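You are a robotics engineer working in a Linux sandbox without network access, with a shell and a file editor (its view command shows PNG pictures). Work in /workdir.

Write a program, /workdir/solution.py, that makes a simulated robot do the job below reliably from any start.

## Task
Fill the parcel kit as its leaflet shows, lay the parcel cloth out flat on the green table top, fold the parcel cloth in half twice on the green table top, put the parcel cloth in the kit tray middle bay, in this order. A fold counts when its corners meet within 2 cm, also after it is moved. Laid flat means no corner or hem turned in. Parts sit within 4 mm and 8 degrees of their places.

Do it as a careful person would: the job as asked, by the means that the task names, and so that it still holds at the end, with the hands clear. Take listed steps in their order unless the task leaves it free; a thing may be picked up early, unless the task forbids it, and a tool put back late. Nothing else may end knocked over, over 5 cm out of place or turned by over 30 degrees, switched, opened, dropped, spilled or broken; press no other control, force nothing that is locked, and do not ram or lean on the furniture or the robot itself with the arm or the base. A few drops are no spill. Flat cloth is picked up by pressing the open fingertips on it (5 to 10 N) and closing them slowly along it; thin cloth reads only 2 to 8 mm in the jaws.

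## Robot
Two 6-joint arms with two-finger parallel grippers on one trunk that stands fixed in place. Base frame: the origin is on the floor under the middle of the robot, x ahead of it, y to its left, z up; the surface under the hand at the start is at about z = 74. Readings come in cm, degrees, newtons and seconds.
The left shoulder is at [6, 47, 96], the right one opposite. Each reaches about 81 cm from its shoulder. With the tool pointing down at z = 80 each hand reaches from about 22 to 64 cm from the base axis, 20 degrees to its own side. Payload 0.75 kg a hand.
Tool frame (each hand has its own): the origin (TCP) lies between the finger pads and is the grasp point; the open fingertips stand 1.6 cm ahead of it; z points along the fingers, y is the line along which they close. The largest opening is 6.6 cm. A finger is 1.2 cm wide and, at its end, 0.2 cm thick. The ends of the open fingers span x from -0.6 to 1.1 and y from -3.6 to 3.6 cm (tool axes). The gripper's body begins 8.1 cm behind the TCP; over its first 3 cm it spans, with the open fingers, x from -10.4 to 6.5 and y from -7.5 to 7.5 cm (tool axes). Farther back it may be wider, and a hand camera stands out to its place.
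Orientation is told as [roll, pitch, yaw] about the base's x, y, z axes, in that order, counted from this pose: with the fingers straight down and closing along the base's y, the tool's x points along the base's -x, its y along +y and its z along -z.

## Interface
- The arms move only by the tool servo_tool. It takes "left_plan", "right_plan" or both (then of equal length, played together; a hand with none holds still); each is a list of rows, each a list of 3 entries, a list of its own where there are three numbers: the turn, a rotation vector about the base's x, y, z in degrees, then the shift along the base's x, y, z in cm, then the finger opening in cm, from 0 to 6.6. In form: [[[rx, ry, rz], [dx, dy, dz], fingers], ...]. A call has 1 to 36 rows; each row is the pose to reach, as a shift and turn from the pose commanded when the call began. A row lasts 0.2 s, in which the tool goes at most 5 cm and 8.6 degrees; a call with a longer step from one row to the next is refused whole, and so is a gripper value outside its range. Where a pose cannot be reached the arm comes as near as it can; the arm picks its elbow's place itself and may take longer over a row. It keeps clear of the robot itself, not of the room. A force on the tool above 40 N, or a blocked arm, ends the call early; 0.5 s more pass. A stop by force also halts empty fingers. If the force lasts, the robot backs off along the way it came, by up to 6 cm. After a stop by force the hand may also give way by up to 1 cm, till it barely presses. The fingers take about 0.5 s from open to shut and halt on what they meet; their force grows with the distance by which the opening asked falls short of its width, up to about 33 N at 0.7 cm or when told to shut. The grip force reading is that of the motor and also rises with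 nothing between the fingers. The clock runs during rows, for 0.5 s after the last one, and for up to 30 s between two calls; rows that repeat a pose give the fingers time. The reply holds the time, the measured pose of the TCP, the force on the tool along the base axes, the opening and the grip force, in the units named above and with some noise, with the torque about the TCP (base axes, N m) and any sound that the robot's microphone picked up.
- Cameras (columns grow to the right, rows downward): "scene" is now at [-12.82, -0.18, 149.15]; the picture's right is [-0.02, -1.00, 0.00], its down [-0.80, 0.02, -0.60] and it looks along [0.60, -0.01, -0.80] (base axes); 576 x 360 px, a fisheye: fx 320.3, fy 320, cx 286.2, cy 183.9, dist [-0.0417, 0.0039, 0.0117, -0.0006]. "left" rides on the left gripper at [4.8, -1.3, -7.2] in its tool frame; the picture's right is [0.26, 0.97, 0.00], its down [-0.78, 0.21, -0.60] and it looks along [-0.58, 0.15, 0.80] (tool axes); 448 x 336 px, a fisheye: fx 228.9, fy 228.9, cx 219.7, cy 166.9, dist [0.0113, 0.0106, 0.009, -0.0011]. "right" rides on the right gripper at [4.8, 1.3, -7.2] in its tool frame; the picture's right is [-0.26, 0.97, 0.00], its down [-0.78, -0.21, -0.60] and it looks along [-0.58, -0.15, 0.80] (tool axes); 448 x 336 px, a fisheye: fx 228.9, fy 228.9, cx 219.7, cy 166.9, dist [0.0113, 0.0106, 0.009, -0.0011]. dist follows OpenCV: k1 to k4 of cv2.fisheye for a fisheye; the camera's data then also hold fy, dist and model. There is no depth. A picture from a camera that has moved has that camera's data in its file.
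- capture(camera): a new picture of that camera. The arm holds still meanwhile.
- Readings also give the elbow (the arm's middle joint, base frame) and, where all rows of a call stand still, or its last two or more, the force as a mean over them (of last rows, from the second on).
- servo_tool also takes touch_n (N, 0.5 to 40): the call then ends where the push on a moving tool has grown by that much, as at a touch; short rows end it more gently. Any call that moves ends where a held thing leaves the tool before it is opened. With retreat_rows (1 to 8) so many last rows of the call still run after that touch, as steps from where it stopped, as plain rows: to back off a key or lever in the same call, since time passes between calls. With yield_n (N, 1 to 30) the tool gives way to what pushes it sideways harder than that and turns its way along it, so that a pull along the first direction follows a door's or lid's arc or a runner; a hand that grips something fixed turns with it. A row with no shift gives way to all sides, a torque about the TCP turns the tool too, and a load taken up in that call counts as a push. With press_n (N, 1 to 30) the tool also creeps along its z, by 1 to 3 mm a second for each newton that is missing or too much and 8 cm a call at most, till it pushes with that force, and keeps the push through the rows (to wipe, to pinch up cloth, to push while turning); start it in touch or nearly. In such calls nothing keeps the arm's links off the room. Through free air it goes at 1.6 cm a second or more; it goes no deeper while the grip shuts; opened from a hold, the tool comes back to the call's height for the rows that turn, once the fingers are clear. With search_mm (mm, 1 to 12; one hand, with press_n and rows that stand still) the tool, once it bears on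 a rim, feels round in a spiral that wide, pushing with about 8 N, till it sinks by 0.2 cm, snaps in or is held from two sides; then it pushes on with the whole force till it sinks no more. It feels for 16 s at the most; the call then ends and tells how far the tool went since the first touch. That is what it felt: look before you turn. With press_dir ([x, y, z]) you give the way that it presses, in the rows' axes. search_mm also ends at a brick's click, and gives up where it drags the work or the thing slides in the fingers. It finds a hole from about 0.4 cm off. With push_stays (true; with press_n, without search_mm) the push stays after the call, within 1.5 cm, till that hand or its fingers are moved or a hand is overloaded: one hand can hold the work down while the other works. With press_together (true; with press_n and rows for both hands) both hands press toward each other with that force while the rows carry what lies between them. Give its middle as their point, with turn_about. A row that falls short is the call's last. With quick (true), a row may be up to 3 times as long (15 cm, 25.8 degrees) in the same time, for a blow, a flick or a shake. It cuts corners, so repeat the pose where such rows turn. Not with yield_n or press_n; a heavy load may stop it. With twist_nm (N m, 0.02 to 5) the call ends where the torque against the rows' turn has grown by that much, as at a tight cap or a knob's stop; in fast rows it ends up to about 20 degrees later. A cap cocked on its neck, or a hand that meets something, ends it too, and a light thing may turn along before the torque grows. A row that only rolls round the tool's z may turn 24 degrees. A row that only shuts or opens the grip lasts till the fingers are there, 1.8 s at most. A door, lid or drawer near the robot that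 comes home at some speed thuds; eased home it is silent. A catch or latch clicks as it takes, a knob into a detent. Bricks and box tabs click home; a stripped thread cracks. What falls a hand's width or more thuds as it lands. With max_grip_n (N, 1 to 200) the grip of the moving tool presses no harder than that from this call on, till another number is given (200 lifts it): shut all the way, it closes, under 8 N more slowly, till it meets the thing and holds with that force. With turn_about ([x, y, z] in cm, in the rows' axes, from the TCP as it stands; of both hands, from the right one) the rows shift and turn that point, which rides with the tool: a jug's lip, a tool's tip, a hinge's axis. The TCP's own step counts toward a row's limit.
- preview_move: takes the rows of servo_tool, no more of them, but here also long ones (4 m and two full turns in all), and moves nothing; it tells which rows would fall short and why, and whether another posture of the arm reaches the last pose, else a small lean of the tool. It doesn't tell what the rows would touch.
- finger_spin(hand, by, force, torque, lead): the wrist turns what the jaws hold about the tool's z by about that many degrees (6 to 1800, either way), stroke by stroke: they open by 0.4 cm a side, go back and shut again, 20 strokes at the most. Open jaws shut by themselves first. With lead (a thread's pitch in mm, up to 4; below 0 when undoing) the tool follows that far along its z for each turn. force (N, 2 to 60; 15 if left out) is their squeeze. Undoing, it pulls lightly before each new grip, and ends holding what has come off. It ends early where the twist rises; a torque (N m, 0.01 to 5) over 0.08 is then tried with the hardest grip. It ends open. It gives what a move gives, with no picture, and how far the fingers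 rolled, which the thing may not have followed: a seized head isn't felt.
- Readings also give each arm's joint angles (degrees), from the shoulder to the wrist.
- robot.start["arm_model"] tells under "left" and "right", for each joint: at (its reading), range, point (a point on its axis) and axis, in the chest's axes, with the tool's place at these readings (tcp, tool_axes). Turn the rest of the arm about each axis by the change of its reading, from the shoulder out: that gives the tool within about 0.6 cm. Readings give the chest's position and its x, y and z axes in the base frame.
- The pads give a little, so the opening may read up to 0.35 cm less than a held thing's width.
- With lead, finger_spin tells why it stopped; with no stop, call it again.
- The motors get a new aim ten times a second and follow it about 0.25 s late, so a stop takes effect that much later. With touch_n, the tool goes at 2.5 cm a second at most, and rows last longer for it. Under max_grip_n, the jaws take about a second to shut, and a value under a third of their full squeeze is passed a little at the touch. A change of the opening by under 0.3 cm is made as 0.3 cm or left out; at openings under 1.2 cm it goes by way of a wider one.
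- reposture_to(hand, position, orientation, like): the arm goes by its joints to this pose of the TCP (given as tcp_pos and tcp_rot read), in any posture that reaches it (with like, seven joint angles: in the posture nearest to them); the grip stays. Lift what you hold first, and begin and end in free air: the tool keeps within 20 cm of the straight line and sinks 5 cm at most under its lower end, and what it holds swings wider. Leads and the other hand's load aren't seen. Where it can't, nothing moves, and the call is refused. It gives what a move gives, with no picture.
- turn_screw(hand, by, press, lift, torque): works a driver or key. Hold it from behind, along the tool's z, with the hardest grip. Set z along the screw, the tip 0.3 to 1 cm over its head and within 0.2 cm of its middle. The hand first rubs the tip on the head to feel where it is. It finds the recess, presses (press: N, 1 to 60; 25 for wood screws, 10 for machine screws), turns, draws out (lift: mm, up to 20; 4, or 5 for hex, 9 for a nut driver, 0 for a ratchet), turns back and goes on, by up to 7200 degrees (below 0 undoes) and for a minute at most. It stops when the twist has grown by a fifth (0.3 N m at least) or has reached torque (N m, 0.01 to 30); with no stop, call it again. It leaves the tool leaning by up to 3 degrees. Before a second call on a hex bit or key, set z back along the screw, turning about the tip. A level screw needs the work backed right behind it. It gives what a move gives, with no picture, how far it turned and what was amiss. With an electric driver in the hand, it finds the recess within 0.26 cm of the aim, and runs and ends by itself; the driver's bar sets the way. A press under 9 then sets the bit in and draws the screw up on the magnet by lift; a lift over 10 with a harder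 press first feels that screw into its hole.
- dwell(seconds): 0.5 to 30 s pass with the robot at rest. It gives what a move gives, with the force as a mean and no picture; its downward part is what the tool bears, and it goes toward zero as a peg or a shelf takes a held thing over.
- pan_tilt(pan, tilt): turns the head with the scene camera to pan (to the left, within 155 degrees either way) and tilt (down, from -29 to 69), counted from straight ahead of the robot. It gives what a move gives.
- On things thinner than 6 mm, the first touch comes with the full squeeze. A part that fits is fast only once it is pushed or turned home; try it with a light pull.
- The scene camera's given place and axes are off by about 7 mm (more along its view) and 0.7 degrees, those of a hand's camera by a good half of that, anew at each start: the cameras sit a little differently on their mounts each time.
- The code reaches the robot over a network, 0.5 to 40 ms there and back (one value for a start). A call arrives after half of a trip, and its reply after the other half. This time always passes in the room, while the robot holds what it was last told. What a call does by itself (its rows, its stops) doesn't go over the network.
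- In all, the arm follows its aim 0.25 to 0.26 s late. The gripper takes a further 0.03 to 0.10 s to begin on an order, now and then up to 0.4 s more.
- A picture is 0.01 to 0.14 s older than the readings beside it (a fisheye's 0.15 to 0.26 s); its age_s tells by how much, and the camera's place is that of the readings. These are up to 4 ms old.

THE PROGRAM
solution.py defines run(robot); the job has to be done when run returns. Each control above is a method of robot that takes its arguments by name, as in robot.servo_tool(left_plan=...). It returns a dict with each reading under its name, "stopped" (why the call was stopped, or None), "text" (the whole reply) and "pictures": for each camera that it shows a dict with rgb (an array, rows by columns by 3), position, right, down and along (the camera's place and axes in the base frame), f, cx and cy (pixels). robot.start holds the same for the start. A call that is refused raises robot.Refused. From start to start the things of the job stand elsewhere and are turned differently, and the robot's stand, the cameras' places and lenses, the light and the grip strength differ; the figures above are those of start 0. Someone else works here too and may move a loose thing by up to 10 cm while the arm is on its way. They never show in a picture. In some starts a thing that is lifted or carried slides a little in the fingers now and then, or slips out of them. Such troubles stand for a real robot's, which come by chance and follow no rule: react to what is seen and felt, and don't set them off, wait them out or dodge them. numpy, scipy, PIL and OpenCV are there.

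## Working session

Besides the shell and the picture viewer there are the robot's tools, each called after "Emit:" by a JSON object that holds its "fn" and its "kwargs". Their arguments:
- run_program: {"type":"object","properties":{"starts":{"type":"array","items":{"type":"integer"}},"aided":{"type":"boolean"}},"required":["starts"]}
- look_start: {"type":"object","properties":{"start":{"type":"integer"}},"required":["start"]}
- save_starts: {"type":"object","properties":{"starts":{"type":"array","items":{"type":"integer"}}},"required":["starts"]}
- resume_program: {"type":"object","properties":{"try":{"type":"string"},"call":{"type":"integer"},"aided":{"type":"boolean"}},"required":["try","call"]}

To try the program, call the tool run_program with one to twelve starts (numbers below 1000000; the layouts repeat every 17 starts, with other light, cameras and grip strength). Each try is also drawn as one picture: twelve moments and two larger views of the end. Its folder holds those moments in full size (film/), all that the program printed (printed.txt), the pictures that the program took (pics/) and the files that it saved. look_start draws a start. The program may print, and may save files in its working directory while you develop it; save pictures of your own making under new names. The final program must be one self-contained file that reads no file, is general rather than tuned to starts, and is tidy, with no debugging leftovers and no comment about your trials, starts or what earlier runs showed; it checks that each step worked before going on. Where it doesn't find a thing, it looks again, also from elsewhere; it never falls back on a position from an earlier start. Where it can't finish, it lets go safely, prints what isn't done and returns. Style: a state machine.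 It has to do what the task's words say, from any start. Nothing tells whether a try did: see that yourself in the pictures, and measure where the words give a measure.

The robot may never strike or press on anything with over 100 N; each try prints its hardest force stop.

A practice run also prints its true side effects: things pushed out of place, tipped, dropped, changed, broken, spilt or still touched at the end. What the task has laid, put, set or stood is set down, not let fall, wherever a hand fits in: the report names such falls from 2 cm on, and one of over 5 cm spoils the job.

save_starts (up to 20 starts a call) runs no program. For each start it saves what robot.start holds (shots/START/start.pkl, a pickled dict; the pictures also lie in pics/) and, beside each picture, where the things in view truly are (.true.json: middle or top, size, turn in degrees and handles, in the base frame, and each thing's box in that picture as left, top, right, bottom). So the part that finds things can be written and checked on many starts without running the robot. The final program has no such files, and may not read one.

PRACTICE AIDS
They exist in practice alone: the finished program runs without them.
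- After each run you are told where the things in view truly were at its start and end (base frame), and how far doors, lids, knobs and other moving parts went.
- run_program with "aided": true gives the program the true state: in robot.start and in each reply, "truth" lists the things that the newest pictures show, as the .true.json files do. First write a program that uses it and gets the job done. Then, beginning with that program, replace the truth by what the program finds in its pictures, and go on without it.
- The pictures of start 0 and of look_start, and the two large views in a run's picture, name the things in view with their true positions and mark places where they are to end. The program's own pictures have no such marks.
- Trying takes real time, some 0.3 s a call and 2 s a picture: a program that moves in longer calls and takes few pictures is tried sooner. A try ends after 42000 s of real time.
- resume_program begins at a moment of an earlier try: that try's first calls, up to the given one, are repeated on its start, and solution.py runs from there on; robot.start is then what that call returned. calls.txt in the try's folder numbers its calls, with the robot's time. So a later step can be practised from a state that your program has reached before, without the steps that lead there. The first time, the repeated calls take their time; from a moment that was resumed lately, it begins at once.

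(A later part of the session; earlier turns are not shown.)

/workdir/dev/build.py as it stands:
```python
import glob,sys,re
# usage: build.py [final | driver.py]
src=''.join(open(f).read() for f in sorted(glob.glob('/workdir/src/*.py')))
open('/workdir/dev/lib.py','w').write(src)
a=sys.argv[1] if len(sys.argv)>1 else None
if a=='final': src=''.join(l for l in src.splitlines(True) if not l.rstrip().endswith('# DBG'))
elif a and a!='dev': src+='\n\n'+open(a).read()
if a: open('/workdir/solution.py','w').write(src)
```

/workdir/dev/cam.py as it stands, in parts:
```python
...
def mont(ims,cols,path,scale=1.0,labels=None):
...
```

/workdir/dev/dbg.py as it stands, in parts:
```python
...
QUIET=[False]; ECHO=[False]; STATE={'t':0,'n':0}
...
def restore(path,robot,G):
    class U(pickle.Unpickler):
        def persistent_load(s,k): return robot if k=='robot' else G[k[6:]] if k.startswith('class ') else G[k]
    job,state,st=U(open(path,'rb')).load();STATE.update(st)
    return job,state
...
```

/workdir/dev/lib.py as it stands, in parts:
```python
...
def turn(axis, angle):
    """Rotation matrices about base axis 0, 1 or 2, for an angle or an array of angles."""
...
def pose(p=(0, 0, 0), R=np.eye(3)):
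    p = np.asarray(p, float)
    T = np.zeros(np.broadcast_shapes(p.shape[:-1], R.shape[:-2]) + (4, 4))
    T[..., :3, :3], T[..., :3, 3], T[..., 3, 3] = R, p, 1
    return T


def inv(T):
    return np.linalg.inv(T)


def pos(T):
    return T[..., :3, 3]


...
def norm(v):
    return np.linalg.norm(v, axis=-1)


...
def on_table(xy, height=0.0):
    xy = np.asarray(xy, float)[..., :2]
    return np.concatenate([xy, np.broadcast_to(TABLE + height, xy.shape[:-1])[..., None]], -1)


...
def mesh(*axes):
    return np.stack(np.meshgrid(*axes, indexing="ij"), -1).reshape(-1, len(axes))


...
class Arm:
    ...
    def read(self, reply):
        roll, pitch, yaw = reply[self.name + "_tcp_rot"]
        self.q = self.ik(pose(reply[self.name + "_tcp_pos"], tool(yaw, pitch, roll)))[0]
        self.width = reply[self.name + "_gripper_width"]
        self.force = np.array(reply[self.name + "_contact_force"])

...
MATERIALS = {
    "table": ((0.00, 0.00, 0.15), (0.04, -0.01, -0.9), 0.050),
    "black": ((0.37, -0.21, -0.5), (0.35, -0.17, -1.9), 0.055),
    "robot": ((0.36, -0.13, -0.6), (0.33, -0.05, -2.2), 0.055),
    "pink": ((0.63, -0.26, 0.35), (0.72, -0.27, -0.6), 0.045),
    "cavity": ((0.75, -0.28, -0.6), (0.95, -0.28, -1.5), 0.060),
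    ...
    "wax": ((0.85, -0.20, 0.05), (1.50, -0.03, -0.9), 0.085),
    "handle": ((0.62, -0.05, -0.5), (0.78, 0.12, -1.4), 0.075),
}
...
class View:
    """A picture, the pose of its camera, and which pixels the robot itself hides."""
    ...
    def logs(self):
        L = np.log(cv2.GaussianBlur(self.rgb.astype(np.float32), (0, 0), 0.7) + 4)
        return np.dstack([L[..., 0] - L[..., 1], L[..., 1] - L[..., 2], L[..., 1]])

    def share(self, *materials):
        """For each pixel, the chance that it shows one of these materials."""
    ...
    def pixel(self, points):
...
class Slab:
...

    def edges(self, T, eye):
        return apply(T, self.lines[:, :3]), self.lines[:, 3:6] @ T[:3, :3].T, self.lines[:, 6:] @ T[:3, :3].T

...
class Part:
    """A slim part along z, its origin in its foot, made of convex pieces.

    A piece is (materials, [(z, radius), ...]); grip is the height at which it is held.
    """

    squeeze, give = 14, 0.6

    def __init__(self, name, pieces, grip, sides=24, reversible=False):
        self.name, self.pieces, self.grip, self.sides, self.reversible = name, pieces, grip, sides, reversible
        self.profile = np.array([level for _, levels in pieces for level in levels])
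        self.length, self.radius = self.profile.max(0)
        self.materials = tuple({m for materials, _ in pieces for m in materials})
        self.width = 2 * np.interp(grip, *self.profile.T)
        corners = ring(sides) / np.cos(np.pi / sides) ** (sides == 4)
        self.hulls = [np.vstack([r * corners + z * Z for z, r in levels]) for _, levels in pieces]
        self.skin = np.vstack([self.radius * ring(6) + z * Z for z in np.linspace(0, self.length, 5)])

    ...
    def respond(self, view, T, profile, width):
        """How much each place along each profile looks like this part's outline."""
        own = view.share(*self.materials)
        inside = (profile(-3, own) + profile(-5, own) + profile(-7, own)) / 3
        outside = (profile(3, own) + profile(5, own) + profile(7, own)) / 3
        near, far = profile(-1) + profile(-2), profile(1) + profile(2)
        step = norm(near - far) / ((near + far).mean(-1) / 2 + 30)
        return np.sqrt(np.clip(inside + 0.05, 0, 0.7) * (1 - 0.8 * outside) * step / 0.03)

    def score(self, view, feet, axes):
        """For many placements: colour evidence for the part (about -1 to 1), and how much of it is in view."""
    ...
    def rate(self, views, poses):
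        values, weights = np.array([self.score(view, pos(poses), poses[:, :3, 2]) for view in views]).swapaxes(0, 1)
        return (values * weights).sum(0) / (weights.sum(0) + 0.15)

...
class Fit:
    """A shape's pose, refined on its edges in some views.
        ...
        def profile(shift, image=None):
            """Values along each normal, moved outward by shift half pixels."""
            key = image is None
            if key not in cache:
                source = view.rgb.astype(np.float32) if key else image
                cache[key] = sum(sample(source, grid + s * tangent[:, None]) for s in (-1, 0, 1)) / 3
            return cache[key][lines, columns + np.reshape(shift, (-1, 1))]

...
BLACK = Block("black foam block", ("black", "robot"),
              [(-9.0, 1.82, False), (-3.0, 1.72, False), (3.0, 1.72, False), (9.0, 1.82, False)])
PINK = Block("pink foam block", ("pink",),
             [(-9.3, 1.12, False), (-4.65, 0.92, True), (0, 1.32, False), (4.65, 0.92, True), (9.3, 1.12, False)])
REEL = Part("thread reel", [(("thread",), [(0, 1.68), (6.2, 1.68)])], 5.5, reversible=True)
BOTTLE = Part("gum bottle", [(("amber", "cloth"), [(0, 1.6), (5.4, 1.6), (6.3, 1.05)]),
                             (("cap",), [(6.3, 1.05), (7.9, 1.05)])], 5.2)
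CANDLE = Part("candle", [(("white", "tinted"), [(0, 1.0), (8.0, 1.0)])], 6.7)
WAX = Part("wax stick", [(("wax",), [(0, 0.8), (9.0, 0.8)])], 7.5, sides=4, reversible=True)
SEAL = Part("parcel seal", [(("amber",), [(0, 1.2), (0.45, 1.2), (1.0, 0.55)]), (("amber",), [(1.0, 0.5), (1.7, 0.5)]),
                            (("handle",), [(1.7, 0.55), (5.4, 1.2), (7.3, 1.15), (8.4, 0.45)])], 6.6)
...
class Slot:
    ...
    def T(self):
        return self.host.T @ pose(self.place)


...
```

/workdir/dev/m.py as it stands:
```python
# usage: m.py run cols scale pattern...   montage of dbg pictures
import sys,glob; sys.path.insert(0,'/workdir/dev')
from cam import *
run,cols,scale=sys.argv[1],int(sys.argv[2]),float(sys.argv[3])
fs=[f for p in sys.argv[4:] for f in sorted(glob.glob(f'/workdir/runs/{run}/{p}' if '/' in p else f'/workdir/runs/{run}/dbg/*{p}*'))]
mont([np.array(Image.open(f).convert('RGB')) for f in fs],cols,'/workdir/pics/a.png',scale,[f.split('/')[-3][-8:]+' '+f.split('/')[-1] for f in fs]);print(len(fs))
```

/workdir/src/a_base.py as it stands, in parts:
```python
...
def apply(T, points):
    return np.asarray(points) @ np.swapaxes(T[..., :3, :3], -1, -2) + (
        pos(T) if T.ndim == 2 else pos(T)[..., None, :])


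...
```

View /workdir/pics/a.png

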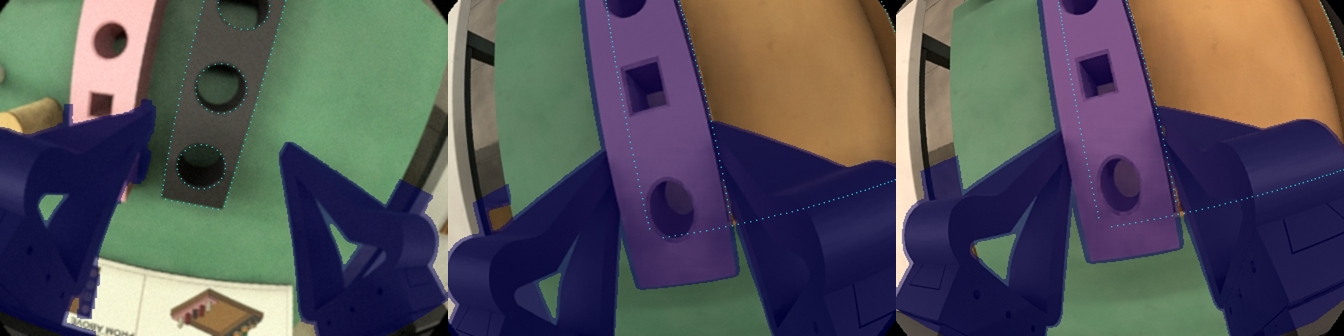

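```bash
cd /workdir && grep -E "survey" runs/009_start15/log.txt | sed 's/  */ /g; s/thread //g; s/gum //g; s/parcel //g' | cut -c1-520 | head -12 | grep -v STATE | awk 'NR<=2 || NR>=8'; grep -E "RETRY|STATE" runs/009_start15/log.txt | head -6 | cut -c1-100; cat runs/009_start15/printed.txt | head -5
```

```text
[36 68] survey ((reel 0.92 (44.10 1.50)) (reel 0.91 (43.20 37.50)) (reel 0.35 (44.60 39.70)) (reel 0.24 (41.90 35.20)) (bottle 0.67 (38.30 -25.50)) (bottle 0.65 (21.60 7.80)) (bottle 0.16 (52.20 51.40)) (candle 0.57 (23.00 2.80)) (candle 0.38 (38.70 -19.20)) (candle 0.34 (57.60 11.80)) (candle 0.33 (57.60 6.90)) (wax stick 0.65 (18.60 -10.20)) (wax stick 0.61 (26.40 -19.50)) (wax stick 0.53 (19.40 -12.50)) (wax stick 0.45 (19.10 -8.40)) (seal 0.59 (44.60 -27.80)) (seal 0.35 (57.60 14.10)) (seal 0.26 (37.80 -25.50))
[38 76] survey ((candle 0.38 (38.70 -19.20)) (candle 0.34 (57.60 11.80)) (candle 0.32 (57.60 6.90)) (candle 0.31 (57.20 21.70)))
[54 125] survey ((candle 0.35 (38.70 -18.80)) (candle 0.34 (57.60 11.80)) (candle 0.33 (56.70 44.70)) (candle 0.32 (57.60 6.90)))
[58 138] survey ((candle 0.35 (38.70 -18.80)) (candle 0.34 (57.60 11.80)) (candle 0.32 (57.60 6.90)) (candle 0.29 (19.00 60.00)))
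[61 148] survey ((candle 0.35 (38.70 -19.20)) (candle 0.35 (57.60 6.90)) (candle 0.33 (57.60 11.80)) (candle 0.29 (19.00 60.00)))
[63 154] survey ((candle 0.48 (64.60 -64.80)) (candle 0.45 (57.90 22.50)) (candle 0.44 (57.60 14.50)) (candle 0.43 (67.10 -74.30)) (candle 0.35 (38.70 -19.20)) (candle 0.35 (57.60 6.90)) (candle 0.33 (57.60 11.80)) (candle 0.29 (19.00 60.00)))
[0 0] STATE wake CHECKPOINT 0 28.72 -36.20 0.00
[3 8] STATE calibrate CHECKPOINT 3 23.83 -57.92 8.40
[36 68] STATE survey CHECKPOINT 36 22.32 -58.28 67.50
[63 154] STATE take CHECKPOINT 63 24.27 -61.86 153.50
[70 172] STATE pass on CHECKPOINT 70 41.49 -58.25 172.40
[80 198] STATE seat CHECKPOINT 80 24.33 5.70 197.70
take: the candle is not where it was
```

```bash
cd /workdir && cat > dev/ck.py <<'E'
# load a checkpoint offline: job=load('009_start15',36)
import sys,pickle,json,glob,time; sys.path.insert(0,'/workdir/dev')
import dbg; dbg.QUIET[0]=True
import lib; from lib import *
from PIL import Image
from cam import mont
class R:
    class Refused(Exception): pass
def load(run,n):
    fs=sorted(glob.glob(f'/workdir/runs/{run}/keep/ck*.pkl')); f=[f for f in fs if int(f[-8:-4])<=n][-1]
    return dbg.restore(f,R(),vars(lib))[0]
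def shot(job,run,name):
    """the program's picture pics/NAME as a view"""
    p=json.load(open(f'/workdir/runs/{run}/pics/{name}.json')); p['rgb']=np.array(Image.open(f'/workdir/runs/{run}/pics/{name}.png').convert('RGB')); return p
E
python3 dev/build.py; ls runs/009_start6/pics | sed -n '1,4p;38,50p' | tr '\n' ' '; cat runs/009_start6/pics/$(ls runs/009_start6/pics | grep left.json | tail -1) | head -c 600; cat > /tmp/a.py <<'E'
import sys; sys.path.insert(0,'/workdir/dev')
from ck import *
job=load('009_start15',36); vs=job.views; T=pose(on_table((38.8,-19.0)))
ims=[]
for v in vs:
    val,w=CANDLE.score(v,pos(T)[None],T[None,:3,2])
    if w[0]>0.3:
        u=v.pixel(pos(T)+4*Z).astype(int); im=np.pad(v.rgb,((50,50),(50,50),(0,0)))[u[1]:u[1]+100,u[0]:u[0]+100]; ims.append((cv2.resize(im,(200,200)),'%.2f %.2f'%(val[0],w[0])))
mont([i for i,_ in ims],6,'/workdir/pics/a.png',1,[t for _,t in ims])
E
python3 /tmp/a.py
```

```text
000_left.json 000_left.png 000_right.json 000_right.png 033_right.png 036_right.json 036_right.png 041_left.json 041_left.png 043_left.json 043_left.png 046_left.json 046_left.png 050_scene.json 050_scene.png 052_left.json 052_left.png {"position": [29.6, 3.42, 100.97], "right": [-0.6004, 0.7916, 0.1137], "down": [0.792, 0.5688, 0.2217], "along": [0.1109, 0.2232, -0.9685], "f": 228.9, "cx": 219.7, "cy": 166.9, "fy": 228.9, "dist": [0.0113, 0.0106, 0.009, -0.0011], "model": "fisheye", "age_s": 0.231}
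```

View /workdir/pics/a.png

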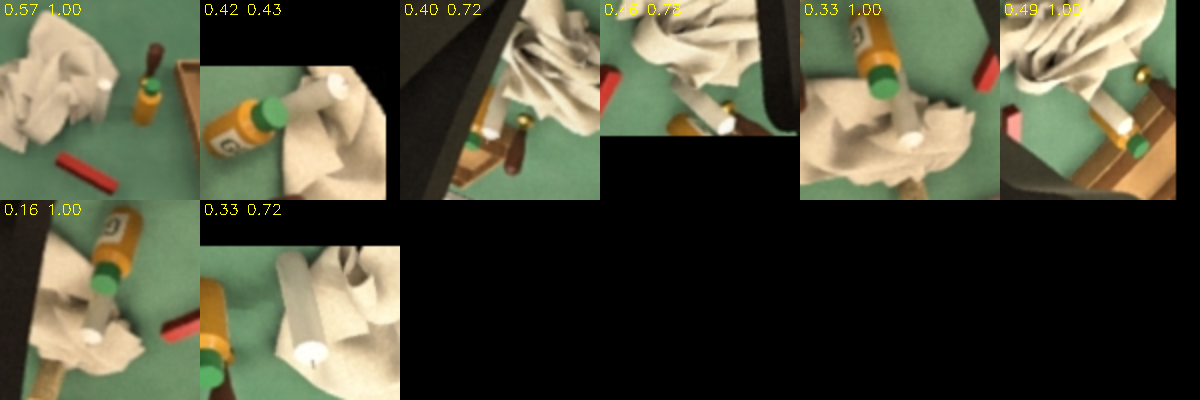

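```bash
cd /workdir && f(){ awk -v a=$2 -v b=$3 '{n=substr($1,2)+0; if(n>=a&&n<=b) print}' runs/009_start$1/log.txt | grep -v -E "slab|learn|CHECKPOINT" | sed 's/  */ /g' | cut -c1-${4:-200}; }; f 0 158 172 230 | grep -v -E "inspect|shows|seated" | head -8; echo; f 5 186 219 200 | grep -E "held|inspect|shows|seated|set down|spot" | head -12; ls runs/009_start0/dbg | grep -E "016[0-9]"; cat > /tmp/a.py <<'E'
import sys; sys.path.insert(0,'/workdir/dev')
from ck import *
job=load('009_start6',36); a=job.rig.left
import os
print(sorted(os.listdir('/workdir/runs/009_start6/pics'))[-30:-1:2])
E
python3 /tmp/a.py; grep capture runs/009_start6/calls.txt | sed -n '17,21p' | cut -c1-80
```

```text
[158 319] lower [0.04 0.05 0.08] [-0.2 -0.2 2.5] 3.30
[161 322] plan thread reel P(43.68 43.29 74.02|x -0.0|z -0.000 -0.000 1.000) 5.49 left (P(43.79 43.26 79.86|x 165.0|z 0.250 -0.067 -0.966) set down)
[164 329] track thread reel 0.65 ((0.75 (42.50 43.30) 1.00))
[164 329] spot thread reel P(42.48 43.19 74.00|x 0.0|z 0.000 -0.000 1.000) [-1.2 -0.1 -0.02] mine-true [-1.82 0.29 -0. ] true [44.3, 42.9, 77.1] yaw 8.0 tilt 0 grasp P(43.79 43.26 79.86|x 165.0|z 0.250 -0.067 -0.966)
[165 329] track thread reel 0.73 ((0.74 (42.50 43.60) 1.00))
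[165 329] spot thread reel P(42.51 43.72 74.00|x -0.0|z -0.000 -0.000 1.000) [ 0.03 0.53 -0. ] mine-true [-1.79 0.82 -0. ] true [44.3, 42.9, 77.1] yaw 8.0 tilt 0 grasp P(42.59 43.16 79.84|x 165.0|z 0.250 -0.067 -0.966)
[167 335] grip thread reel 0.00 3.36 [-3.7 0.8 2.4]
[169 338] RETRY the fingers shut to 0.0 cm, not on the thread reel

[186 349] inspect candle ((27 0.54 [-0.14 0.03 -0.01] [-0.1 -0.41 0. ]) (39 0.75 [-0.06 0.07 -0.38] [ 0.3 -0.66 0.01]))
[186 349] held True mine-true [0.23 0.15 0.21] true [28.4, -17.1, 83.0] yaw -99.0 tilt 1
[188 354] inspect candle ((22 0.37 [ 0.03 -0.01 0. ] [0.04 0.06 0. ]) (23 0.39 [ 0.03 -0.03 0.11] [0.07 0.9 0. ]))
[188 354] held False mine-true [ 0.67 0.01 -0.12] true [43.1, -60.7, 85.4] yaw -174.0 tilt 1
[194 362] shows candle 0.43
[194 362] seated candle mine-true [ 0.57 -0.13 -0.2 ] true [43.4, -60.4, 78.6] yaw -174.0 tilt 0
[196 367] spot candle P(27.23 -4.96 74.00|x -0.0|z -0.000 -0.000 1.000) [ 0.01 0.13 -0.01] mine-true [ 0.13 0.04 -0.2 ] true [27.1, -5.0, 78.2] yaw -80.0 tilt 0 grasp P(27.41 -5.04 81.01|x -165.0|z 0.
[200 374] inspect candle ((21 0.38 [-0.06 0.1 0. ] [-0.38 -0.17 0. ]) (38 0.68 [-0. 0.17 -0.33] [-0.67 -0.92 -0. ]))
[200 374] held True mine-true [0.1 0.06 0.12] true [27.1, -5.5, 82.7] yaw -80.0 tilt 1
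[202 381] inspect candle ((21 0.37 [ 0.04 -0. -0.02] [-0.04 0.44 -0. ]) (19 0.34 [ 0.03 -0.03 0.11] [-0.06 1.59 0. ]))
[202 381] held False mine-true [ 0.71 -0.17 -0. ] true [24.8, -60.7, 85.2] yaw 176.0 tilt 2
[212 392] shows candle 0.53
0161_shows.jpg
0164_spot.jpg
0165_spot.jpg
['050_scene.json', '052_left.json', '057_left.json', '060_left.json', '064_right.json', '075_right.json', '084_right.json', '095_right.json', '101_right.json', '110_scene.json', '112_right.json', '119_right.json', '123_scene.json', '125_right.json', '129_scene.json']
30 48.6 s capture
33 63.2 s capture
35 65.6 s capture
37 75.0 s capture
40 80.5 s capture
```

```bash
cd /workdir && python3 dev/m.py 009_start0 2 0.5 0164_spot 0165_spot; f(){ awk -v a=$2 -v b=$3 '{n=substr($1,2)+0; if(n>=a&&n<=b) print}' runs/009_start$1/log.txt | grep -v -E "slab|learn|CHECKPOINT" | sed 's/  */ /g' | cut -c1-${4:-200}; }; f 5 213 275 180 | grep -E "held|inspect|shows|seated|set down|RETRY" | head -22
```

```text
2
[219 410] RETRY the fingers shut to 0.0 cm, not on the wax stick
[222 418] plan wax stick P(27.21 -24.65 74.80|x 8.4|z 0.232 0.973 0.000) 1.06 right (P(28.92 -17.48 75.90|x -103.4|z -0.133 -0.558 -0.819) set down)
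[228 431] inspect wax stick ((49 0.65 [-0.04 -0.01 0.03] [ 0.21 -0.13 0. ]) (45 0.59 [-0.06 -0.01 0.04] [-0.07 1.13 0. ]))
[228 431] held False mine-true [ 0.43 -0.01 -0.02] true [28.0, -20.2, 79.6] yaw -29.0 tilt 90
[230 438] inspect wax stick ((26 0.46 [-0.09 0.06 0.06] [-0.27 -0.47 0. ]) (37 0.53 [-0.05 -0.1 1.05] [-0.04 -3.1 0. ]))
[230 438] held False mine-true [ 0.34 -0.1 0.01] true [29.5, -18.0, 81.6] yaw 165.0 tilt 179
[232 441] set down P(30.00 -18.00 74.00|x 165.0|z 0.000 0.000 1.000) [-0.02 0.01 -0.03] [-3. -2.5 4.3] P(31.08 -18.26 81.51|x -15.0|z -0.788 0.216 -0.577)
[240 454] inspect wax stick ((22 0.34 [ 0.09 -0.05 -0. ] [ 0.02 0.01 -0. ]) (36 0.55 [-0.03 -0.09 0.06] [ 0.81 -2.2 -0. ]))
[240 454] held True mine-true [ 0.3 0.08 -0.02] true [29.5, -18.1, 83.2] yaw 169.0 tilt 180
[242 460] inspect wax stick ((38 0.54 [0.05 0.01 0.01] [-0.04 0.09 0. ]) (48 0.66 [0.31 0.15 0.09] [-1.11 2.22 -0.04]))
[242 460] held False mine-true [ 0.65 -0.14 -0.29] true [38.5, -60.4, 86.2] yaw 90.0 tilt 178
[250 470] shows wax stick 0.75
[250 470] seated wax stick mine-true [ 0.64 -0.15 0. ] true [38.5, -60.6, 78.9] yaw 90.0 tilt 180
[250 470] plan wax stick P(20.95 -6.96 74.81|x 128.5|z -0.158 0.988 0.000) 6.39 right (P(21.39 -5.09 76.44|x 90.6|z -0.431 0.278 -0.858) set down)
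[257 485] inspect wax stick ((17 0.28 [0. 0.06 0.02] [-0.2 -0.11 0. ]) (38 0.55 [-0.13 0.03 0.71] [-0.86 -6.05 0.03]))
[257 485] held True mine-true [ 0. 0.03 -0.04] true [19.6, -2.4, 79.5] yaw -172.0 tilt 90
[260 496] inspect wax stick ((27 0.42 [0.06 0.02 0.03] [ 0.05 -0.02 -0. ]) (37 0.62 [ 0.58 -0.06 0.63] [0.18 0.98 0. ]))
[260 496] held True mine-true [-0.09 0.59 -0.73] true [29.6, 1.3, 81.4] yaw 142.0 tilt 8
[262 499] set down P(30.00 1.50 74.00|x 135.0|z 0.000 0.000 1.000) [-0.02 0.07 -0.13] [-6.8 -5.2 3.7] P(31.44 -0.07 82.21|x -45.0|z -0.632 0.648 -0.425)
[271 514] inspect wax stick ((23 0.35 [ 0.33 -0.1 0. ] [ 0.27 0.86 -0. ]) (52 0.62 [-0.19 -0.43 2.22] [ 1.44 -1.77 0. ]))
[271 514] held True mine-true [ 0.11 0.46 -2.17] true [30.4, 0.3, 83.2] yaw 136.0 tilt 0
[273 521] inspect wax stick ((49 0.54 [0.04 0.04 0.01] [-0.24 0.12 0. ]) (39 0.45 [ 0.17 0.12 -0.32] [-1.1 1.46 0. ]))
```

View /workdir/pics/a.png

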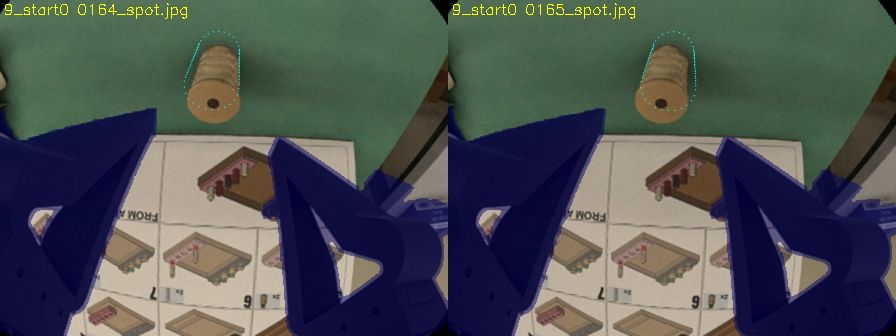

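```bash
cd /workdir && f(){ awk -v a=$2 -v b=$3 '{n=substr($1,2)+0; if(n>=a&&n<=b) print}' runs/009_start$1/log.txt | grep -v -E "slab|learn|CHECKPOINT" | sed 's/  */ /g' | cut -c1-${4:-200}; }; f 5 213 226 230 | grep -E "track|spot|grip" ; f 5 262 286 200 | grep -E "track|spot|grip|held|lower|shows|seated"; f 5 300 303 200; ls runs/009_start5/dbg | grep -E "02(1[5-9]|6[0-9]|7|8)" | tr '\n' ' '
```

```text
[215 402] track wax stick 0.85 ((0.85 (32.30 -22.70) 0.00))
[215 402] spot wax stick P(32.03 -22.65 74.80|x -23.3|z 0.207 0.978 -0.000) [0.09 0.06 0. ] mine-true [ 0.27 -0.24 -0. ] true [32.7, -18.0, 74.8] yaw -103.0 tilt 90 grasp P(33.46 -15.50 75.90|x -101.9|z -0.118 -0.561 -0.819)
[217 407] grip wax stick 0.00 1.60 [0.5 2.6 0. ]
[222 418] track wax stick 0.00 ((0.81 (27.60 -24.80) 0.00) (0.52 (27.30 -26.90) 0.00) (0.50 (28.00 -22.70) 0.00))
[224 424] track wax stick 0.85 ((0.85 (27.50 -24.50) 0.00))
[224 424] spot wax stick P(27.23 -24.52 74.80|x -7.7|z 0.227 0.974 0.000) [0.02 0.12 0. ] mine-true [ 0.35 -0.04 -0. ] true [27.9, -20.1, 74.8] yaw 168.0 tilt 90 grasp P(28.92 -17.48 75.90|x -103.4|z -0.133 -0.558 -0.819)
[226 429] grip wax stick 1.53 1.60 [0.5 2.1 3.6]
[266 507] track wax stick 0.55 ((0.67 (30.40 1.10) 1.00))
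[266 507] spot wax stick P(30.60 0.60 74.00|x 134.6|z -0.000 -0.000 1.000) [ 0.6 -0.9 -0. ] mine-true [ 0.2 0.1 -0. ] true [30.4, 0.5, 78.5] yaw 141.0 tilt 0 grasp P(29.86 1.64 81.80|x -45.0|z 0.000 0
[267 507] track wax stick 0.51 ((0.65 (30.40 1.00) 1.00))
[267 507] spot wax stick P(30.56 0.91 74.00|x 135.6|z -0.000 -0.000 1.000) [-0.04 0.31 0. ] mine-true [0.16 0.41 0. ] true [30.4, 0.5, 78.5] yaw 141.0 tilt 0 grasp P(30.46 0.74 81.80|x -45.4|z 0.000 0
[269 512] grip wax stick 1.53 1.60 [-3.9 -5.9 1.2]
[271 514] held True mine-true [ 0.11 0.46 -2.17] true [30.4, 0.3, 83.2] yaw 136.0 tilt 0
[273 521] held False mine-true [ 1.04 -0.61 -2.4 ] true [28.8, -60.2, 88.0] yaw 1.0 tilt 2
[279 528] lower [-0.21 0.04 0.03] [-0.8 -0.1 1.4] 1.53
[280 530] lower [ 0.14 -0.04 0.21] [ 1.1 -0.8 7.3] 1.53
[283 533] shows wax stick 0.77
[283 533] seated wax stick mine-true [-3.04 -0.29 -0.3 ] true [32.7, -60.6, 79.2] yaw -76.0 tilt 90
[285 536] track parcel seal 0.63 ((0.69 (39.10 -29.30) 1.00))
[285 536] spot parcel seal P(39.03 -29.36 74.00|x -0.0|z -0.000 0.000 1.000) [ 0.28 0.1 -0.02] mine-true [0.63 0.04 0. ] true [38.4, -29.4, 78.2] yaw 10.0 tilt 0 grasp P(38.84 -29.29 80.92|x -120.0|z 
[302 561] shows parcel seal 0.27
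0215_spot.jpg 0260_inspect.jpg 0266_spot.jpg 0267_spot.jpg 0271_inspect.jpg 0273_host.jpg 0273_inspect.jpg 0283_shows.jpg 0285_spot.jpg 0289_inspect.jpg 
```

```bash
cd /workdir && python3 dev/m.py 009_start5 4 0.42 0260_inspect 0271_inspect 0273_inspect 0283_shows; ls runs/009_start*/keep/inspect* | wc -l
```

```text
4
199
```

View /workdir/pics/a.png

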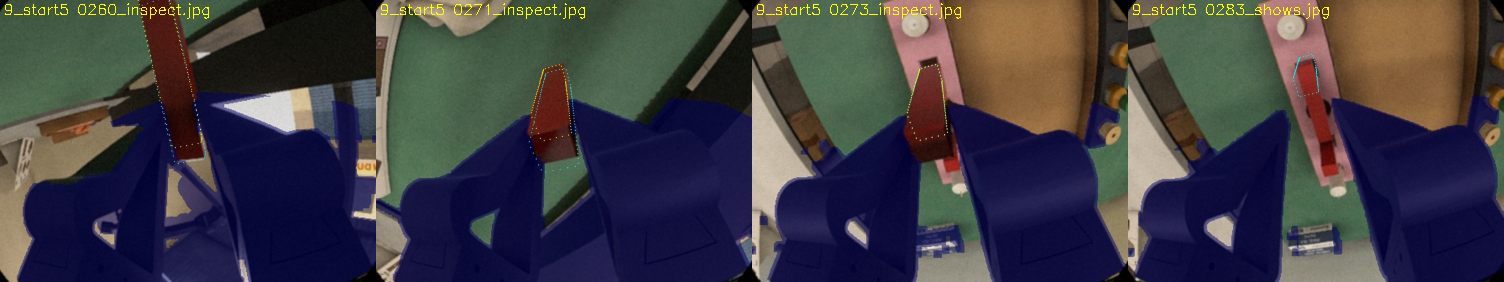

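```bash
cd /workdir && cat > dev/t19.py <<'E'
# colour samples of parts: from in-hand views and calibration views of run 009
import sys; sys.path.insert(0,'/workdir/dev')
from ck import *
SH={s.name:s for s in (REEL,BOTTLE,CANDLE,WAX,SEAL,BLACK,PINK)}
def mk(rgb,lens,frame,hidden,ref):
    v=View.__new__(View); v.rgb,v.lens,v.frame,v.hidden,v.reference=rgb,lens,frame,hidden.copy(),ref; v.maps=None; v.floor=0; v.arm=None; return v
def inhand(pat='009_start*'):
    for f in sorted(glob.glob(f'/workdir/runs/{pat}/keep/inspect*.pkl')):
        rgb,lens,frame,hidden,ref,tcp,T,name,w=pickle.load(open(f,'rb')); yield f.split('/')[-3][9:]+':'+f[-8:-4],mk(rgb,lens,frame,hidden,ref),tcp,T,SH[name],w
def region(v,P,er):
    m=np.zeros(v.hidden.shape,np.uint8); cv2.fillConvexPoly(m,cv2.convexHull(np.int32(v.pixel(P).round())),1)
    return (cv2.erode(m,np.ones((er,er)))>0)&(v.hidden==0)
if __name__=='__main__':
    D={}
    for tag,v,tcp,T,s,w in inhand():
        if isinstance(s,Block): continue
        col=v.logs()-v.reference
        for k,(h,(mats,lv)) in enumerate(zip(s.hulls,s.pieces)):
            P=apply(T,h); top=region(v,P[-s.sides:],9); body=region(v,P,13)&~region(v,P[-s.sides:],1)
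            for nm,m in (('top',top),('side',body)):
                if m.sum()>60 and (nm=='side' or k==len(s.hulls)-1): D.setdefault((s.name,k,nm),[]).append((tag,v.share(*s.materials)[m].mean(),np.median(col[m],0),np.exp(v.reference[2])))
    for k,L in D.items():
        L.sort(key=lambda e:e[1]); print(k,len(L),'share pct',np.percentile([e[1] for e in L],[10,25,50,90]).round(2),'med',np.median([e[2] for e in L],0).round(2))
        print('    ','; '.join('%s %.2f %s g%.0f'%(e[0],e[1],e[2].round(2).tolist(),e[3]) for e in L[:len(L)//3:2][:5]))
E
python3 dev/t19.py
```

```text
('thread reel', 0, 'top') 35 share pct [0.65 0.74 0.79 0.88] med [ 0.53  0.17 -0.21]
     1:0104 0.44 [0.5400000214576721, 0.2800000011920929, -0.6700000166893005] g128; 1:0106 0.61 [0.5400000214576721, 0.23999999463558197, -0.6600000262260437] g122; 5:0136 0.68 [0.5400000214576721, 0.17000000178813934, -0.03999999910593033] g99; 0:0178 0.69 [0.550000011920929, 0.20000000298023224, -0.4399999976158142] g114; 0:0139 0.72 [0.550000011920929, 0.1899999976158142, -0.3700000047683716] g100
('thread reel', 0, 'side') 32 share pct [0.82 0.87 0.92 0.95] med [ 0.48  0.11 -0.1 ]
     1:0104 0.56 [0.5, 0.2800000011920929, -0.5] g128; 5:0108 0.73 [0.47999998927116394, 0.10999999940395355, -0.10000000149011612] g90; 2:0179 0.83 [0.44999998807907104, 0.10999999940395355, -0.009999999776482582] g108; 15:0129 0.86 [0.49000000953674316, 0.10000000149011612, -0.07000000029802322] g131; 2:0162 0.87 [0.5099999904632568, 0.10000000149011612, 0.009999999776482582] g108
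('gum bottle', 0, 'side') 18 share pct [0.52 0.6  0.72 0.9 ] med [ 0.68  0.72 -0.24]
     5:0171 0.45 [0.6700000166893005, 0.46000000834465027, -0.4699999988079071] g96; 2:0209 0.53 [0.6299999952316284, 0.3400000035762787, 0.029999999329447746] g112; 2:0207 0.58 [0.6399999856948853, 0.49000000953674316, -0.009999999776482582] g98
('gum bottle', 1, 'top') 18 share pct [0.27 0.63 0.89 0.98] med [-0.24  0.27 -0.54]
     5:0171 0.05 [0.0, 0.27000001072883606, -0.7799999713897705] g96; 15:0177 0.27 [-0.05999999865889549, 0.2199999988079071, -1.059999942779541] g154; 15:0194 0.61 [-0.2800000011920929, 0.30000001192092896, -0.9900000095367432] g149
('gum bottle', 1, 'side') 18 share pct [0.67 0.77 0.88 0.96] med [-0.33  0.34 -0.48]
     15:0194 0.38 [-0.12999999523162842, 0.46000000834465027, -0.6899999976158142] g149; 5:0171 0.68 [-0.5099999904632568, 0.4099999964237213, -0.8399999737739563] g96; 1:0149 0.77 [-0.27000001072883606, 0.3100000023841858, -0.5899999737739563] g137
('candle', 0, 'top') 30 share pct [0.61 0.76 0.88 0.94] med [ 0.36 -0.14  0.13]
     5:0186 0.08 [0.4300000071525574, -0.03999999910593033, -0.5] g96; 15:0208 0.33 [0.38999998569488525, 0.009999999776482582, -0.12999999523162842] g132; 2:0265 0.68 [0.36000001430511475, -0.14000000059604645, 0.009999999776482582] g118; 0:0245 0.75 [0.3799999952316284, -0.11999999731779099, 0.05000000074505806] g127; 1:0166 0.77 [0.36000001430511475, -0.14000000059604645, -0.05999999865889549] g131
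('candle', 0, 'side') 30 share pct [0.58 0.88 0.94 0.96] med [ 0.33 -0.12  0.24]
     5:0188 0.06 [0.4300000071525574, -0.09000000357627869, 0.30000001192092896] g98; 0:0245 0.34 [0.4099999964237213, -0.11999999731779099, 0.20999999344348907] g127; 5:0186 0.81 [0.3499999940395355, -0.10999999940395355, -0.07000000029802322] g96; 2:0237 0.86 [0.3799999952316284, -0.17000000178813934, 0.5299999713897705] g106; 15:0210 0.88 [0.36000001430511475, -0.14000000059604645, 0.28999999165534973] g142
('wax stick', 0, 'top') 21 share pct [0.01 0.04 0.18 0.62] med [ 1.31 -0.05 -1.36]
     0:0305 0.00 [0.36000001430511475, -0.05000000074505806, -0.029999999329447746] g132; 5:0240 0.01 [1.7999999523162842, 0.07000000029802322, -2.109999895095825] g103; 2:0283 0.01 [1.0399999618530273, -0.1599999964237213, -1.340000033378601] g116; 2:0315 0.05 [1.2200000286102295, 0.019999999552965164, -1.6299999952316284] g114
('wax stick', 0, 'side') 23 share pct [0.14 0.29 0.62 0.9 ] med [ 1.22 -0.07 -1.14]
     0:0293 0.04 [0.9599999785423279, 0.10999999940395355, -1.4600000381469727] g106; 0:0305 0.14 [1.5800000429153442, 0.029999999329447746, -1.5700000524520874] g132; 2:0315 0.15 [1.100000023841858, -0.07000000029802322, -1.309999942779541] g114; 0:0290 0.38 [0.7300000190734863, -0.20000000298023224, -0.27000001072883606] g108
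('parcel seal', 0, 'side') 22 share pct [0.75 0.77 0.8  0.89] med [ 0.57  0.58 -0.2 ]
     15:0227 0.69 [0.5799999833106995, 0.5799999833106995, -0.28999999165534973] g140; 5:0289 0.75 [0.6000000238418579, 0.6200000047683716, -0.3799999952316284] g113; 15:0288 0.76 [0.5899999737739563, 0.550000011920929, -0.15000000596046448] g129; 15:0276 0.78 [0.5600000023841858, 0.5899999737739563, -0.27000001072883606] g159
('parcel seal', 2, 'top') 22 share pct [0.63 0.98 0.99 0.99] med [ 0.7   0.02 -1.19]
     0:0370 0.39 [0.5799999833106995, 0.009999999776482582, -1.659999966621399] g136; 2:0343 0.60 [0.5899999737739563, -0.019999999552965164, -1.4700000286102295] g119; 0:0368 0.97 [0.6499999761581421, -0.029999999329447746, -1.059999942779541] g132; 2:0341 0.98 [0.6800000071525574, 0.03999999910593033, -1.1399999856948853] g94
('parcel seal', 2, 'side') 22 share pct [0.88 0.93 0.95 0.97] med [ 0.72  0.03 -1.15]
     0:0357 0.80 [0.6499999761581421, 0.07999999821186066, -1.190000057220459] g109; 2:0341 0.88 [0.6399999856948853, -0.019999999552965164, -1.0099999904632568] g94; 5:0291 0.92 [0.7799999713897705, 0.03999999910593033, -1.350000023841858] g112; 5:0289 0.93 [0.7300000190734863, 0.05999999865889549, -1.190000057220459] g113
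```

```bash
cd /workdir && python3 - <<'E'
import re
p='src/b_vision.py'; s=open(p).read()
s=s.replace('''    "handle": ((0.62''','''    "dark wax": ((1.08, -0.09, -1.1), (1.70, 0.05, -2.0), 0.110),
    "handle": ((0.62''')
s=s.replace('''    A piece is (materials, [(z, radius), ...]); grip is the height at which it is held.
    """''','''    A piece is (materials, [(z, radius), ...]); grip is the height at which it is held;
    akin are the materials that it resembles in some light.
    """''')
s=s.replace('''grip, sides=24, reversible=False):
        self.name, self.pieces, self.grip, self.sides, self.reversible = name, pieces, grip, sides, reversible
''','''grip, sides=24, reversible=False, akin=()):
        self.name, self.pieces, self.grip, self.sides, self.reversible = name, pieces, grip, sides, reversible
        self.akin = akin
''')
s=s.replace('''    def edges(self, T, eye):
        """Points on the outline seen from eye''','''    def likeness(self, view):
        return view.share(*self.materials) + 0.45 * view.share(*self.akin)

    def edges(self, T, eye):
        """Points on the outline seen from eye''')
s=s.replace('''        own = view.share(*self.materials)
        inside = (profile(-3, own)''','''        own = self.likeness(view)
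        inside = (profile(-3, own)''')
s=s.replace('''        own = view.share(*self.materials)
        points = np.array([p for _, p in inner])''','''        own = self.likeness(view)
        points = np.array([p for _, p in inner])''')
s=s.replace('''5.5, reversible=True)''','''5.5, reversible=True, akin=("wood",))''')
s=s.replace('''(8.0, 1.0)])], 6.7)''','''(8.0, 1.0)])], 6.7, akin=("cloth",))''')
s=s.replace('''[(("wax",), [(0, 0.8)''','''[(("wax", "dark wax"), [(0, 0.8)''')
open(p,'w').write(s)
E
python3 dev/build.py; cat > dev/t20.py <<'E'
# in-hand fits on the saved views: firm vs slipped
import sys; sys.path.insert(0,'/workdir/dev')
from t19 import *
import lib
if 'old' in sys.argv:
    for s in (REEL,CANDLE): s.akin=()
    WAX.materials=('wax',); del MATERIALS['dark wax']
D={}
for tag,view,tcp,T,shape,w in inhand():
    if isinstance(shape,Block) or shape in (BOTTLE,SEAL): continue
    taken=inv(tcp)@T
    x, z, tilt = mesh(np.linspace(-0.6, 0.6, 9), np.linspace(-0.5, 1.5, 9), np.linspace(-24, 24, 13)).T
    poses = tcp @ pose(np.c_[x, 0 * x, z], turn(1, tilt)) @ taken
    scores = shape.rate([view], poses) - 0.03 * (np.abs(x) + np.abs(z) + np.abs(tilt) / 15)
    starts = [T] + [poses[k] for k in np.argsort(-scores)[:2]]
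    firm, loose = (0.5, 0.7, 0.01, 0.1, 0.06, 0.05), (0.7, 4, 0.01, 0.25, 0.08, 0.5)
    fit = Fit([view], shape, T, firm, (5, 3, 2), tcp, 1.0)
    sl = max((Fit([view], shape, start, loose, (8, 5, 3, 2), tcp) for start in starts), key=lambda f: f.count)
    D.setdefault(shape.name,[]).append((tag,fit.quality,sl.quality,(pos(sl.T)-pos(T))@tcp[:3,:3],*shape.rate([view],np.array([fit.T,sl.T]))))
for k,L in D.items():
    print(k,'firm q',np.percentile([e[1] for e in L],[10,50]).round(2),'sl q',np.percentile([e[2] for e in L],[10,50]).round(2))
    print('   ','; '.join('%s %.2f %.2f %s r %.2f %.2f'%(e[0],e[1],e[2],e[3].round(1),e[4],e[5]) for e in L if e[2]>max(.35,e[1]+.13) and norm(e[3])>.45))
E
python3 dev/t20.py old & python3 dev/t20.py > /tmp/new.txt; wait; echo NEW; cat /tmp/new.txt
```

```text
thread reel firm q [0.4  0.59] sl q [0.56 0.65]
    2:0193 0.04 0.45 [-1.1  0.1 -0.9] r 0.41 0.43; 2:0195 0.33 0.63 [-0.1 -0.1  0.7] r 0.40 0.45; 5:0108 0.11 0.36 [-0.9  0.  -0.5] r 0.58 0.52
candle firm q [0.43 0.62] sl q [0.52 0.69]
    
wax stick firm q [0.3  0.51] sl q [0.51 0.59]
    0:0305 0.02 0.60 [-2.3 -0.5  2.3] r 0.07 0.14; 0:0307 0.33 0.79 [2.8 0.4 0.2] r -0.09 0.46; 2:0327 0.14 0.59 [0.5 0.  0.1] r 0.16 0.57; 5:0257 0.28 0.55 [-0.1  0.   0.7] r 0.44 0.43; 5:0271 0.35 0.61 [-0.2 -0.4  2.2] r 0.53 0.73
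NEW
thread reel firm q [0.4 0.6] sl q [0.56 0.62]
    2:0195 0.36 0.61 [-0.1 -0.1  0.7] r 0.40 0.46; 5:0108 0.11 0.61 [-1.   0.  -0.1] r 0.58 0.53
candle firm q [0.45 0.62] sl q [0.56 0.67]
    1:0203 0.43 0.60 [ 0.2  0.1 -0.7] r 0.42 0.47
wax stick firm q [0.26 0.57] sl q [0.53 0.63]
    0:0305 0.03 0.53 [-0.1 -0.4  2.8] r 0.32 0.44; 0:0307 0.51 0.76 [-0.7 -0.   0.6] r 0.08 0.04; 2:0283 0.46 0.61 [0.1 0.3 0.4] r 0.44 0.39; 2:0327 0.17 0.68 [0.5 0.  0.1] r 0.29 0.68; 5:0230 0.26 0.51 [-0.1 -0.   0.6] r 0.49 0.56; 5:0257 0.38 0.55 [-0.2  0.   0.6] r 0.53 0.52; 5:0260 0.37 0.71 [ 0.8  0.3 -1.1] r 0.64 0.61
```

```bash
cd /workdir && for p in 0:305 0:307 2:193 2:195 5:108 2:327 2:283 5:230; do s=${p%:*}; n=${p#*:}; grep -E "^\[$n .*held" runs/009_start$s/log.txt | sed "s/^/$p /; s/  */ /g" | cut -c1-120; done; python3 - <<'E'
import sys; sys.path.insert(0,'/workdir/dev')
from cam import *
fs=['0/dbg/0305','0/dbg/0307','2/dbg/0193','5/dbg/0108']
mont([np.array(Image.open(f'/workdir/runs/009_start{f}_inspect.jpg'))[0:500,200:700] for f in fs],4,'/workdir/pics/a.png',.6,fs)
E
```

```text
0:305 [305 578] held True mine-true [ 1. 0.91 -0.08] true [32.6, -1.0, 80.4] yaw -137.0 tilt 178
0:307 [307 585] held True mine-true [ 0.16 0.03 -0.31] true [37.0, -45.2, 86.7] yaw -180.0 tilt 163
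2:193 [193 374] held True mine-true [ 0.62 -0.4 0.93] true [27.8, -3.2, 81.9] yaw -54.0 tilt 0
2:195 [195 377] held True mine-true [0.93 0.1 0.27] true [25.3, -24.5, 83.2] yaw -54.0 tilt 10
5:108 [108 224] held True mine-true [ 0.21 -0.46 0.48] true [30.1, 2.7, 81.7] yaw 80.0 tilt 0
2:327 [327 624] held True mine-true [ 0.68 0.32 -0.1 ] true [30.0, 0.8, 83.1] yaw -123.0 tilt 1
2:283 [283 530] held False mine-true [0.55 0.19 0.09] true [33.9, -0.1, 81.5] yaw -119.0 tilt 0
5:230 [230 438] held False mine-true [ 0.34 -0.1 0.01] true [29.5, -18.0, 81.6] yaw 165.0 tilt 179
```

View /workdir/pics/a.png

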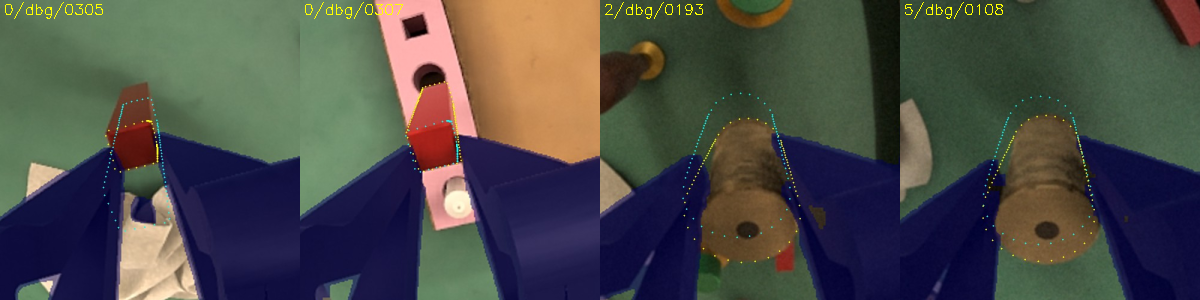

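```bash
cd /workdir && f(){ awk -v a=$2 -v b=$3 '{n=substr($1,2)+0; if(n>=a&&n<=b) print}' runs/009_start$1/log.txt | grep -v -E "slab|learn|CHECKPOINT|track" | sed 's/  */ /g' | cut -c1-${4:-200}; }; f 0 293 305 190 | grep -E "set down|spot|grip|held"; f 2 180 193 190 | grep -E "set down|spot|grip"; f 5 97 108 190 | grep -E "set down|spot|grip"
```

```text
[293 554] held False mine-true [-0.53 0.34 -0.08] true [32.0, -0.3, 81.6] yaw -135.0 tilt 180
[295 557] set down P(31.50 0.00 74.00|x -135.0|z 0.000 0.000 1.000) [ 0.08 -0.08 0.05] [-5.9 5.8 2.6] P(32.52 0.97 80.96|x -135.0|z -0.579 -0.574 -0.579)
[300 572] spot wax stick P(32.76 -0.15 74.00|x -137.3|z -0.000 -0.000 1.000) [ 1.26 -0.15 0. ] mine-true [0.66 0.25 0. ] true [32.1, -0.4, 78.5] yaw -135.0 tilt 180 grasp P(31.64 0.14 81.80|
[301 572] spot wax stick P(32.74 -0.16 74.00|x -136.8|z -0.000 -0.000 1.000) [-0.01 -0.01 0. ] mine-true [0.64 0.24 0. ] true [32.1, -0.4, 78.5] yaw -135.0 tilt 180 grasp P(32.90 -0.01 81.80
[303 577] grip wax stick 1.55 1.60 [-0.7 -0.8 3.9]
[305 578] held True mine-true [ 1. 0.91 -0.08] true [32.6, -1.0, 80.4] yaw -137.0 tilt 178
[183 351] set down P(28.50 -3.00 74.00|x -30.0|z 0.000 0.000 1.000) [-0.01 0.03 0.02] [ 0.6 -1.9 2.8] P(28.47 -2.95 79.62|x 90.0|z 0.002 0.006 -1.000)
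[188 367] spot thread reel P(28.66 -4.15 74.00|x 0.0|z -0.000 -0.000 1.000) [ 0.16 -1.15 -0. ] mine-true [ 0.86 -0.95 -0. ] true [27.8, -3.2, 77.1] yaw -54.0 tilt 0 grasp P(28.50 -2.80 79.80
[189 367] spot thread reel P(28.70 -4.17 74.00|x 0.0|z -0.000 -0.000 1.000) [ 0.03 -0.02 -0. ] mine-true [ 0.9 -0.97 -0. ] true [27.8, -3.2, 77.1] yaw -54.0 tilt 0 grasp P(28.66 -3.95 79.80|
[191 372] grip thread reel 2.83 3.36 [2. 2.9 3.9]
[102 218] spot thread reel P(30.39 1.16 74.00|x -0.0|z 0.000 -0.000 1.000) [-0.46 -1.26 0. ] mine-true [-0.31 -1.34 -0. ] true [30.7, 2.5, 77.1] yaw 83.0 tilt 0 grasp P(30.91 2.61 79.80|x -1
[103 218] spot thread reel P(29.90 1.60 74.00|x 0.0|z 0.000 -0.000 1.000) [-0.49 0.45 0. ] mine-true [-0.8 -0.9 0. ] true [30.7, 2.5, 77.1] yaw 83.0 tilt 0 grasp P(30.44 1.35 79.80|x -105.0|
[104 218] spot thread reel P(30.11 1.78 74.00|x 0.0|z 0.000 -0.000 1.000) [ 0.21 0.18 -0. ] mine-true [-0.59 -0.72 0. ] true [30.7, 2.5, 77.1] yaw 83.0 tilt 0 grasp P(29.95 1.80 79.80|x -105
[106 223] grip thread reel 3.10 3.36 [0.7 1.1 2.7]
```

```bash
cd /workdir && for s in 0 2 5; do echo $s $(grep -c capture runs/009_start$s/calls.txt) $(ls runs/009_start$s/pics/*.png | wc -l); done; ls runs/009_start2/pics/*.png | xargs -n1 basename | tr '\n' ' ' | cut -c1-600; df -h /workdir | tail -1
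```

```text
0 122 125
2 118 121
5 105 108
000_left.png 000_right.png 000_scene.png 005_scene.png 007_left.png 008_right.png 011_left.png 012_right.png 014_left.png 015_right.png 018_left.png 019_right.png 021_left.png 022_right.png 025_left.png 026_right.png 028_left.png 029_right.png 033_right.png 036_right.png 042_left.png 044_left.png 048_left.png 053_left.png 056_left.png 060_right.png 071_right.png 077_right.png 084_right.png 090_right.png 099_scene.png 101_right.png 108_right.png 109_right.png 114_right.png 116_right.png 130_right.png 133_left.png 138_left.png 140_left.png 144_right.png 153_right.png 164_right.png 167_right.png 
/dev/vda        252G  3.5G   78G   5% /
```

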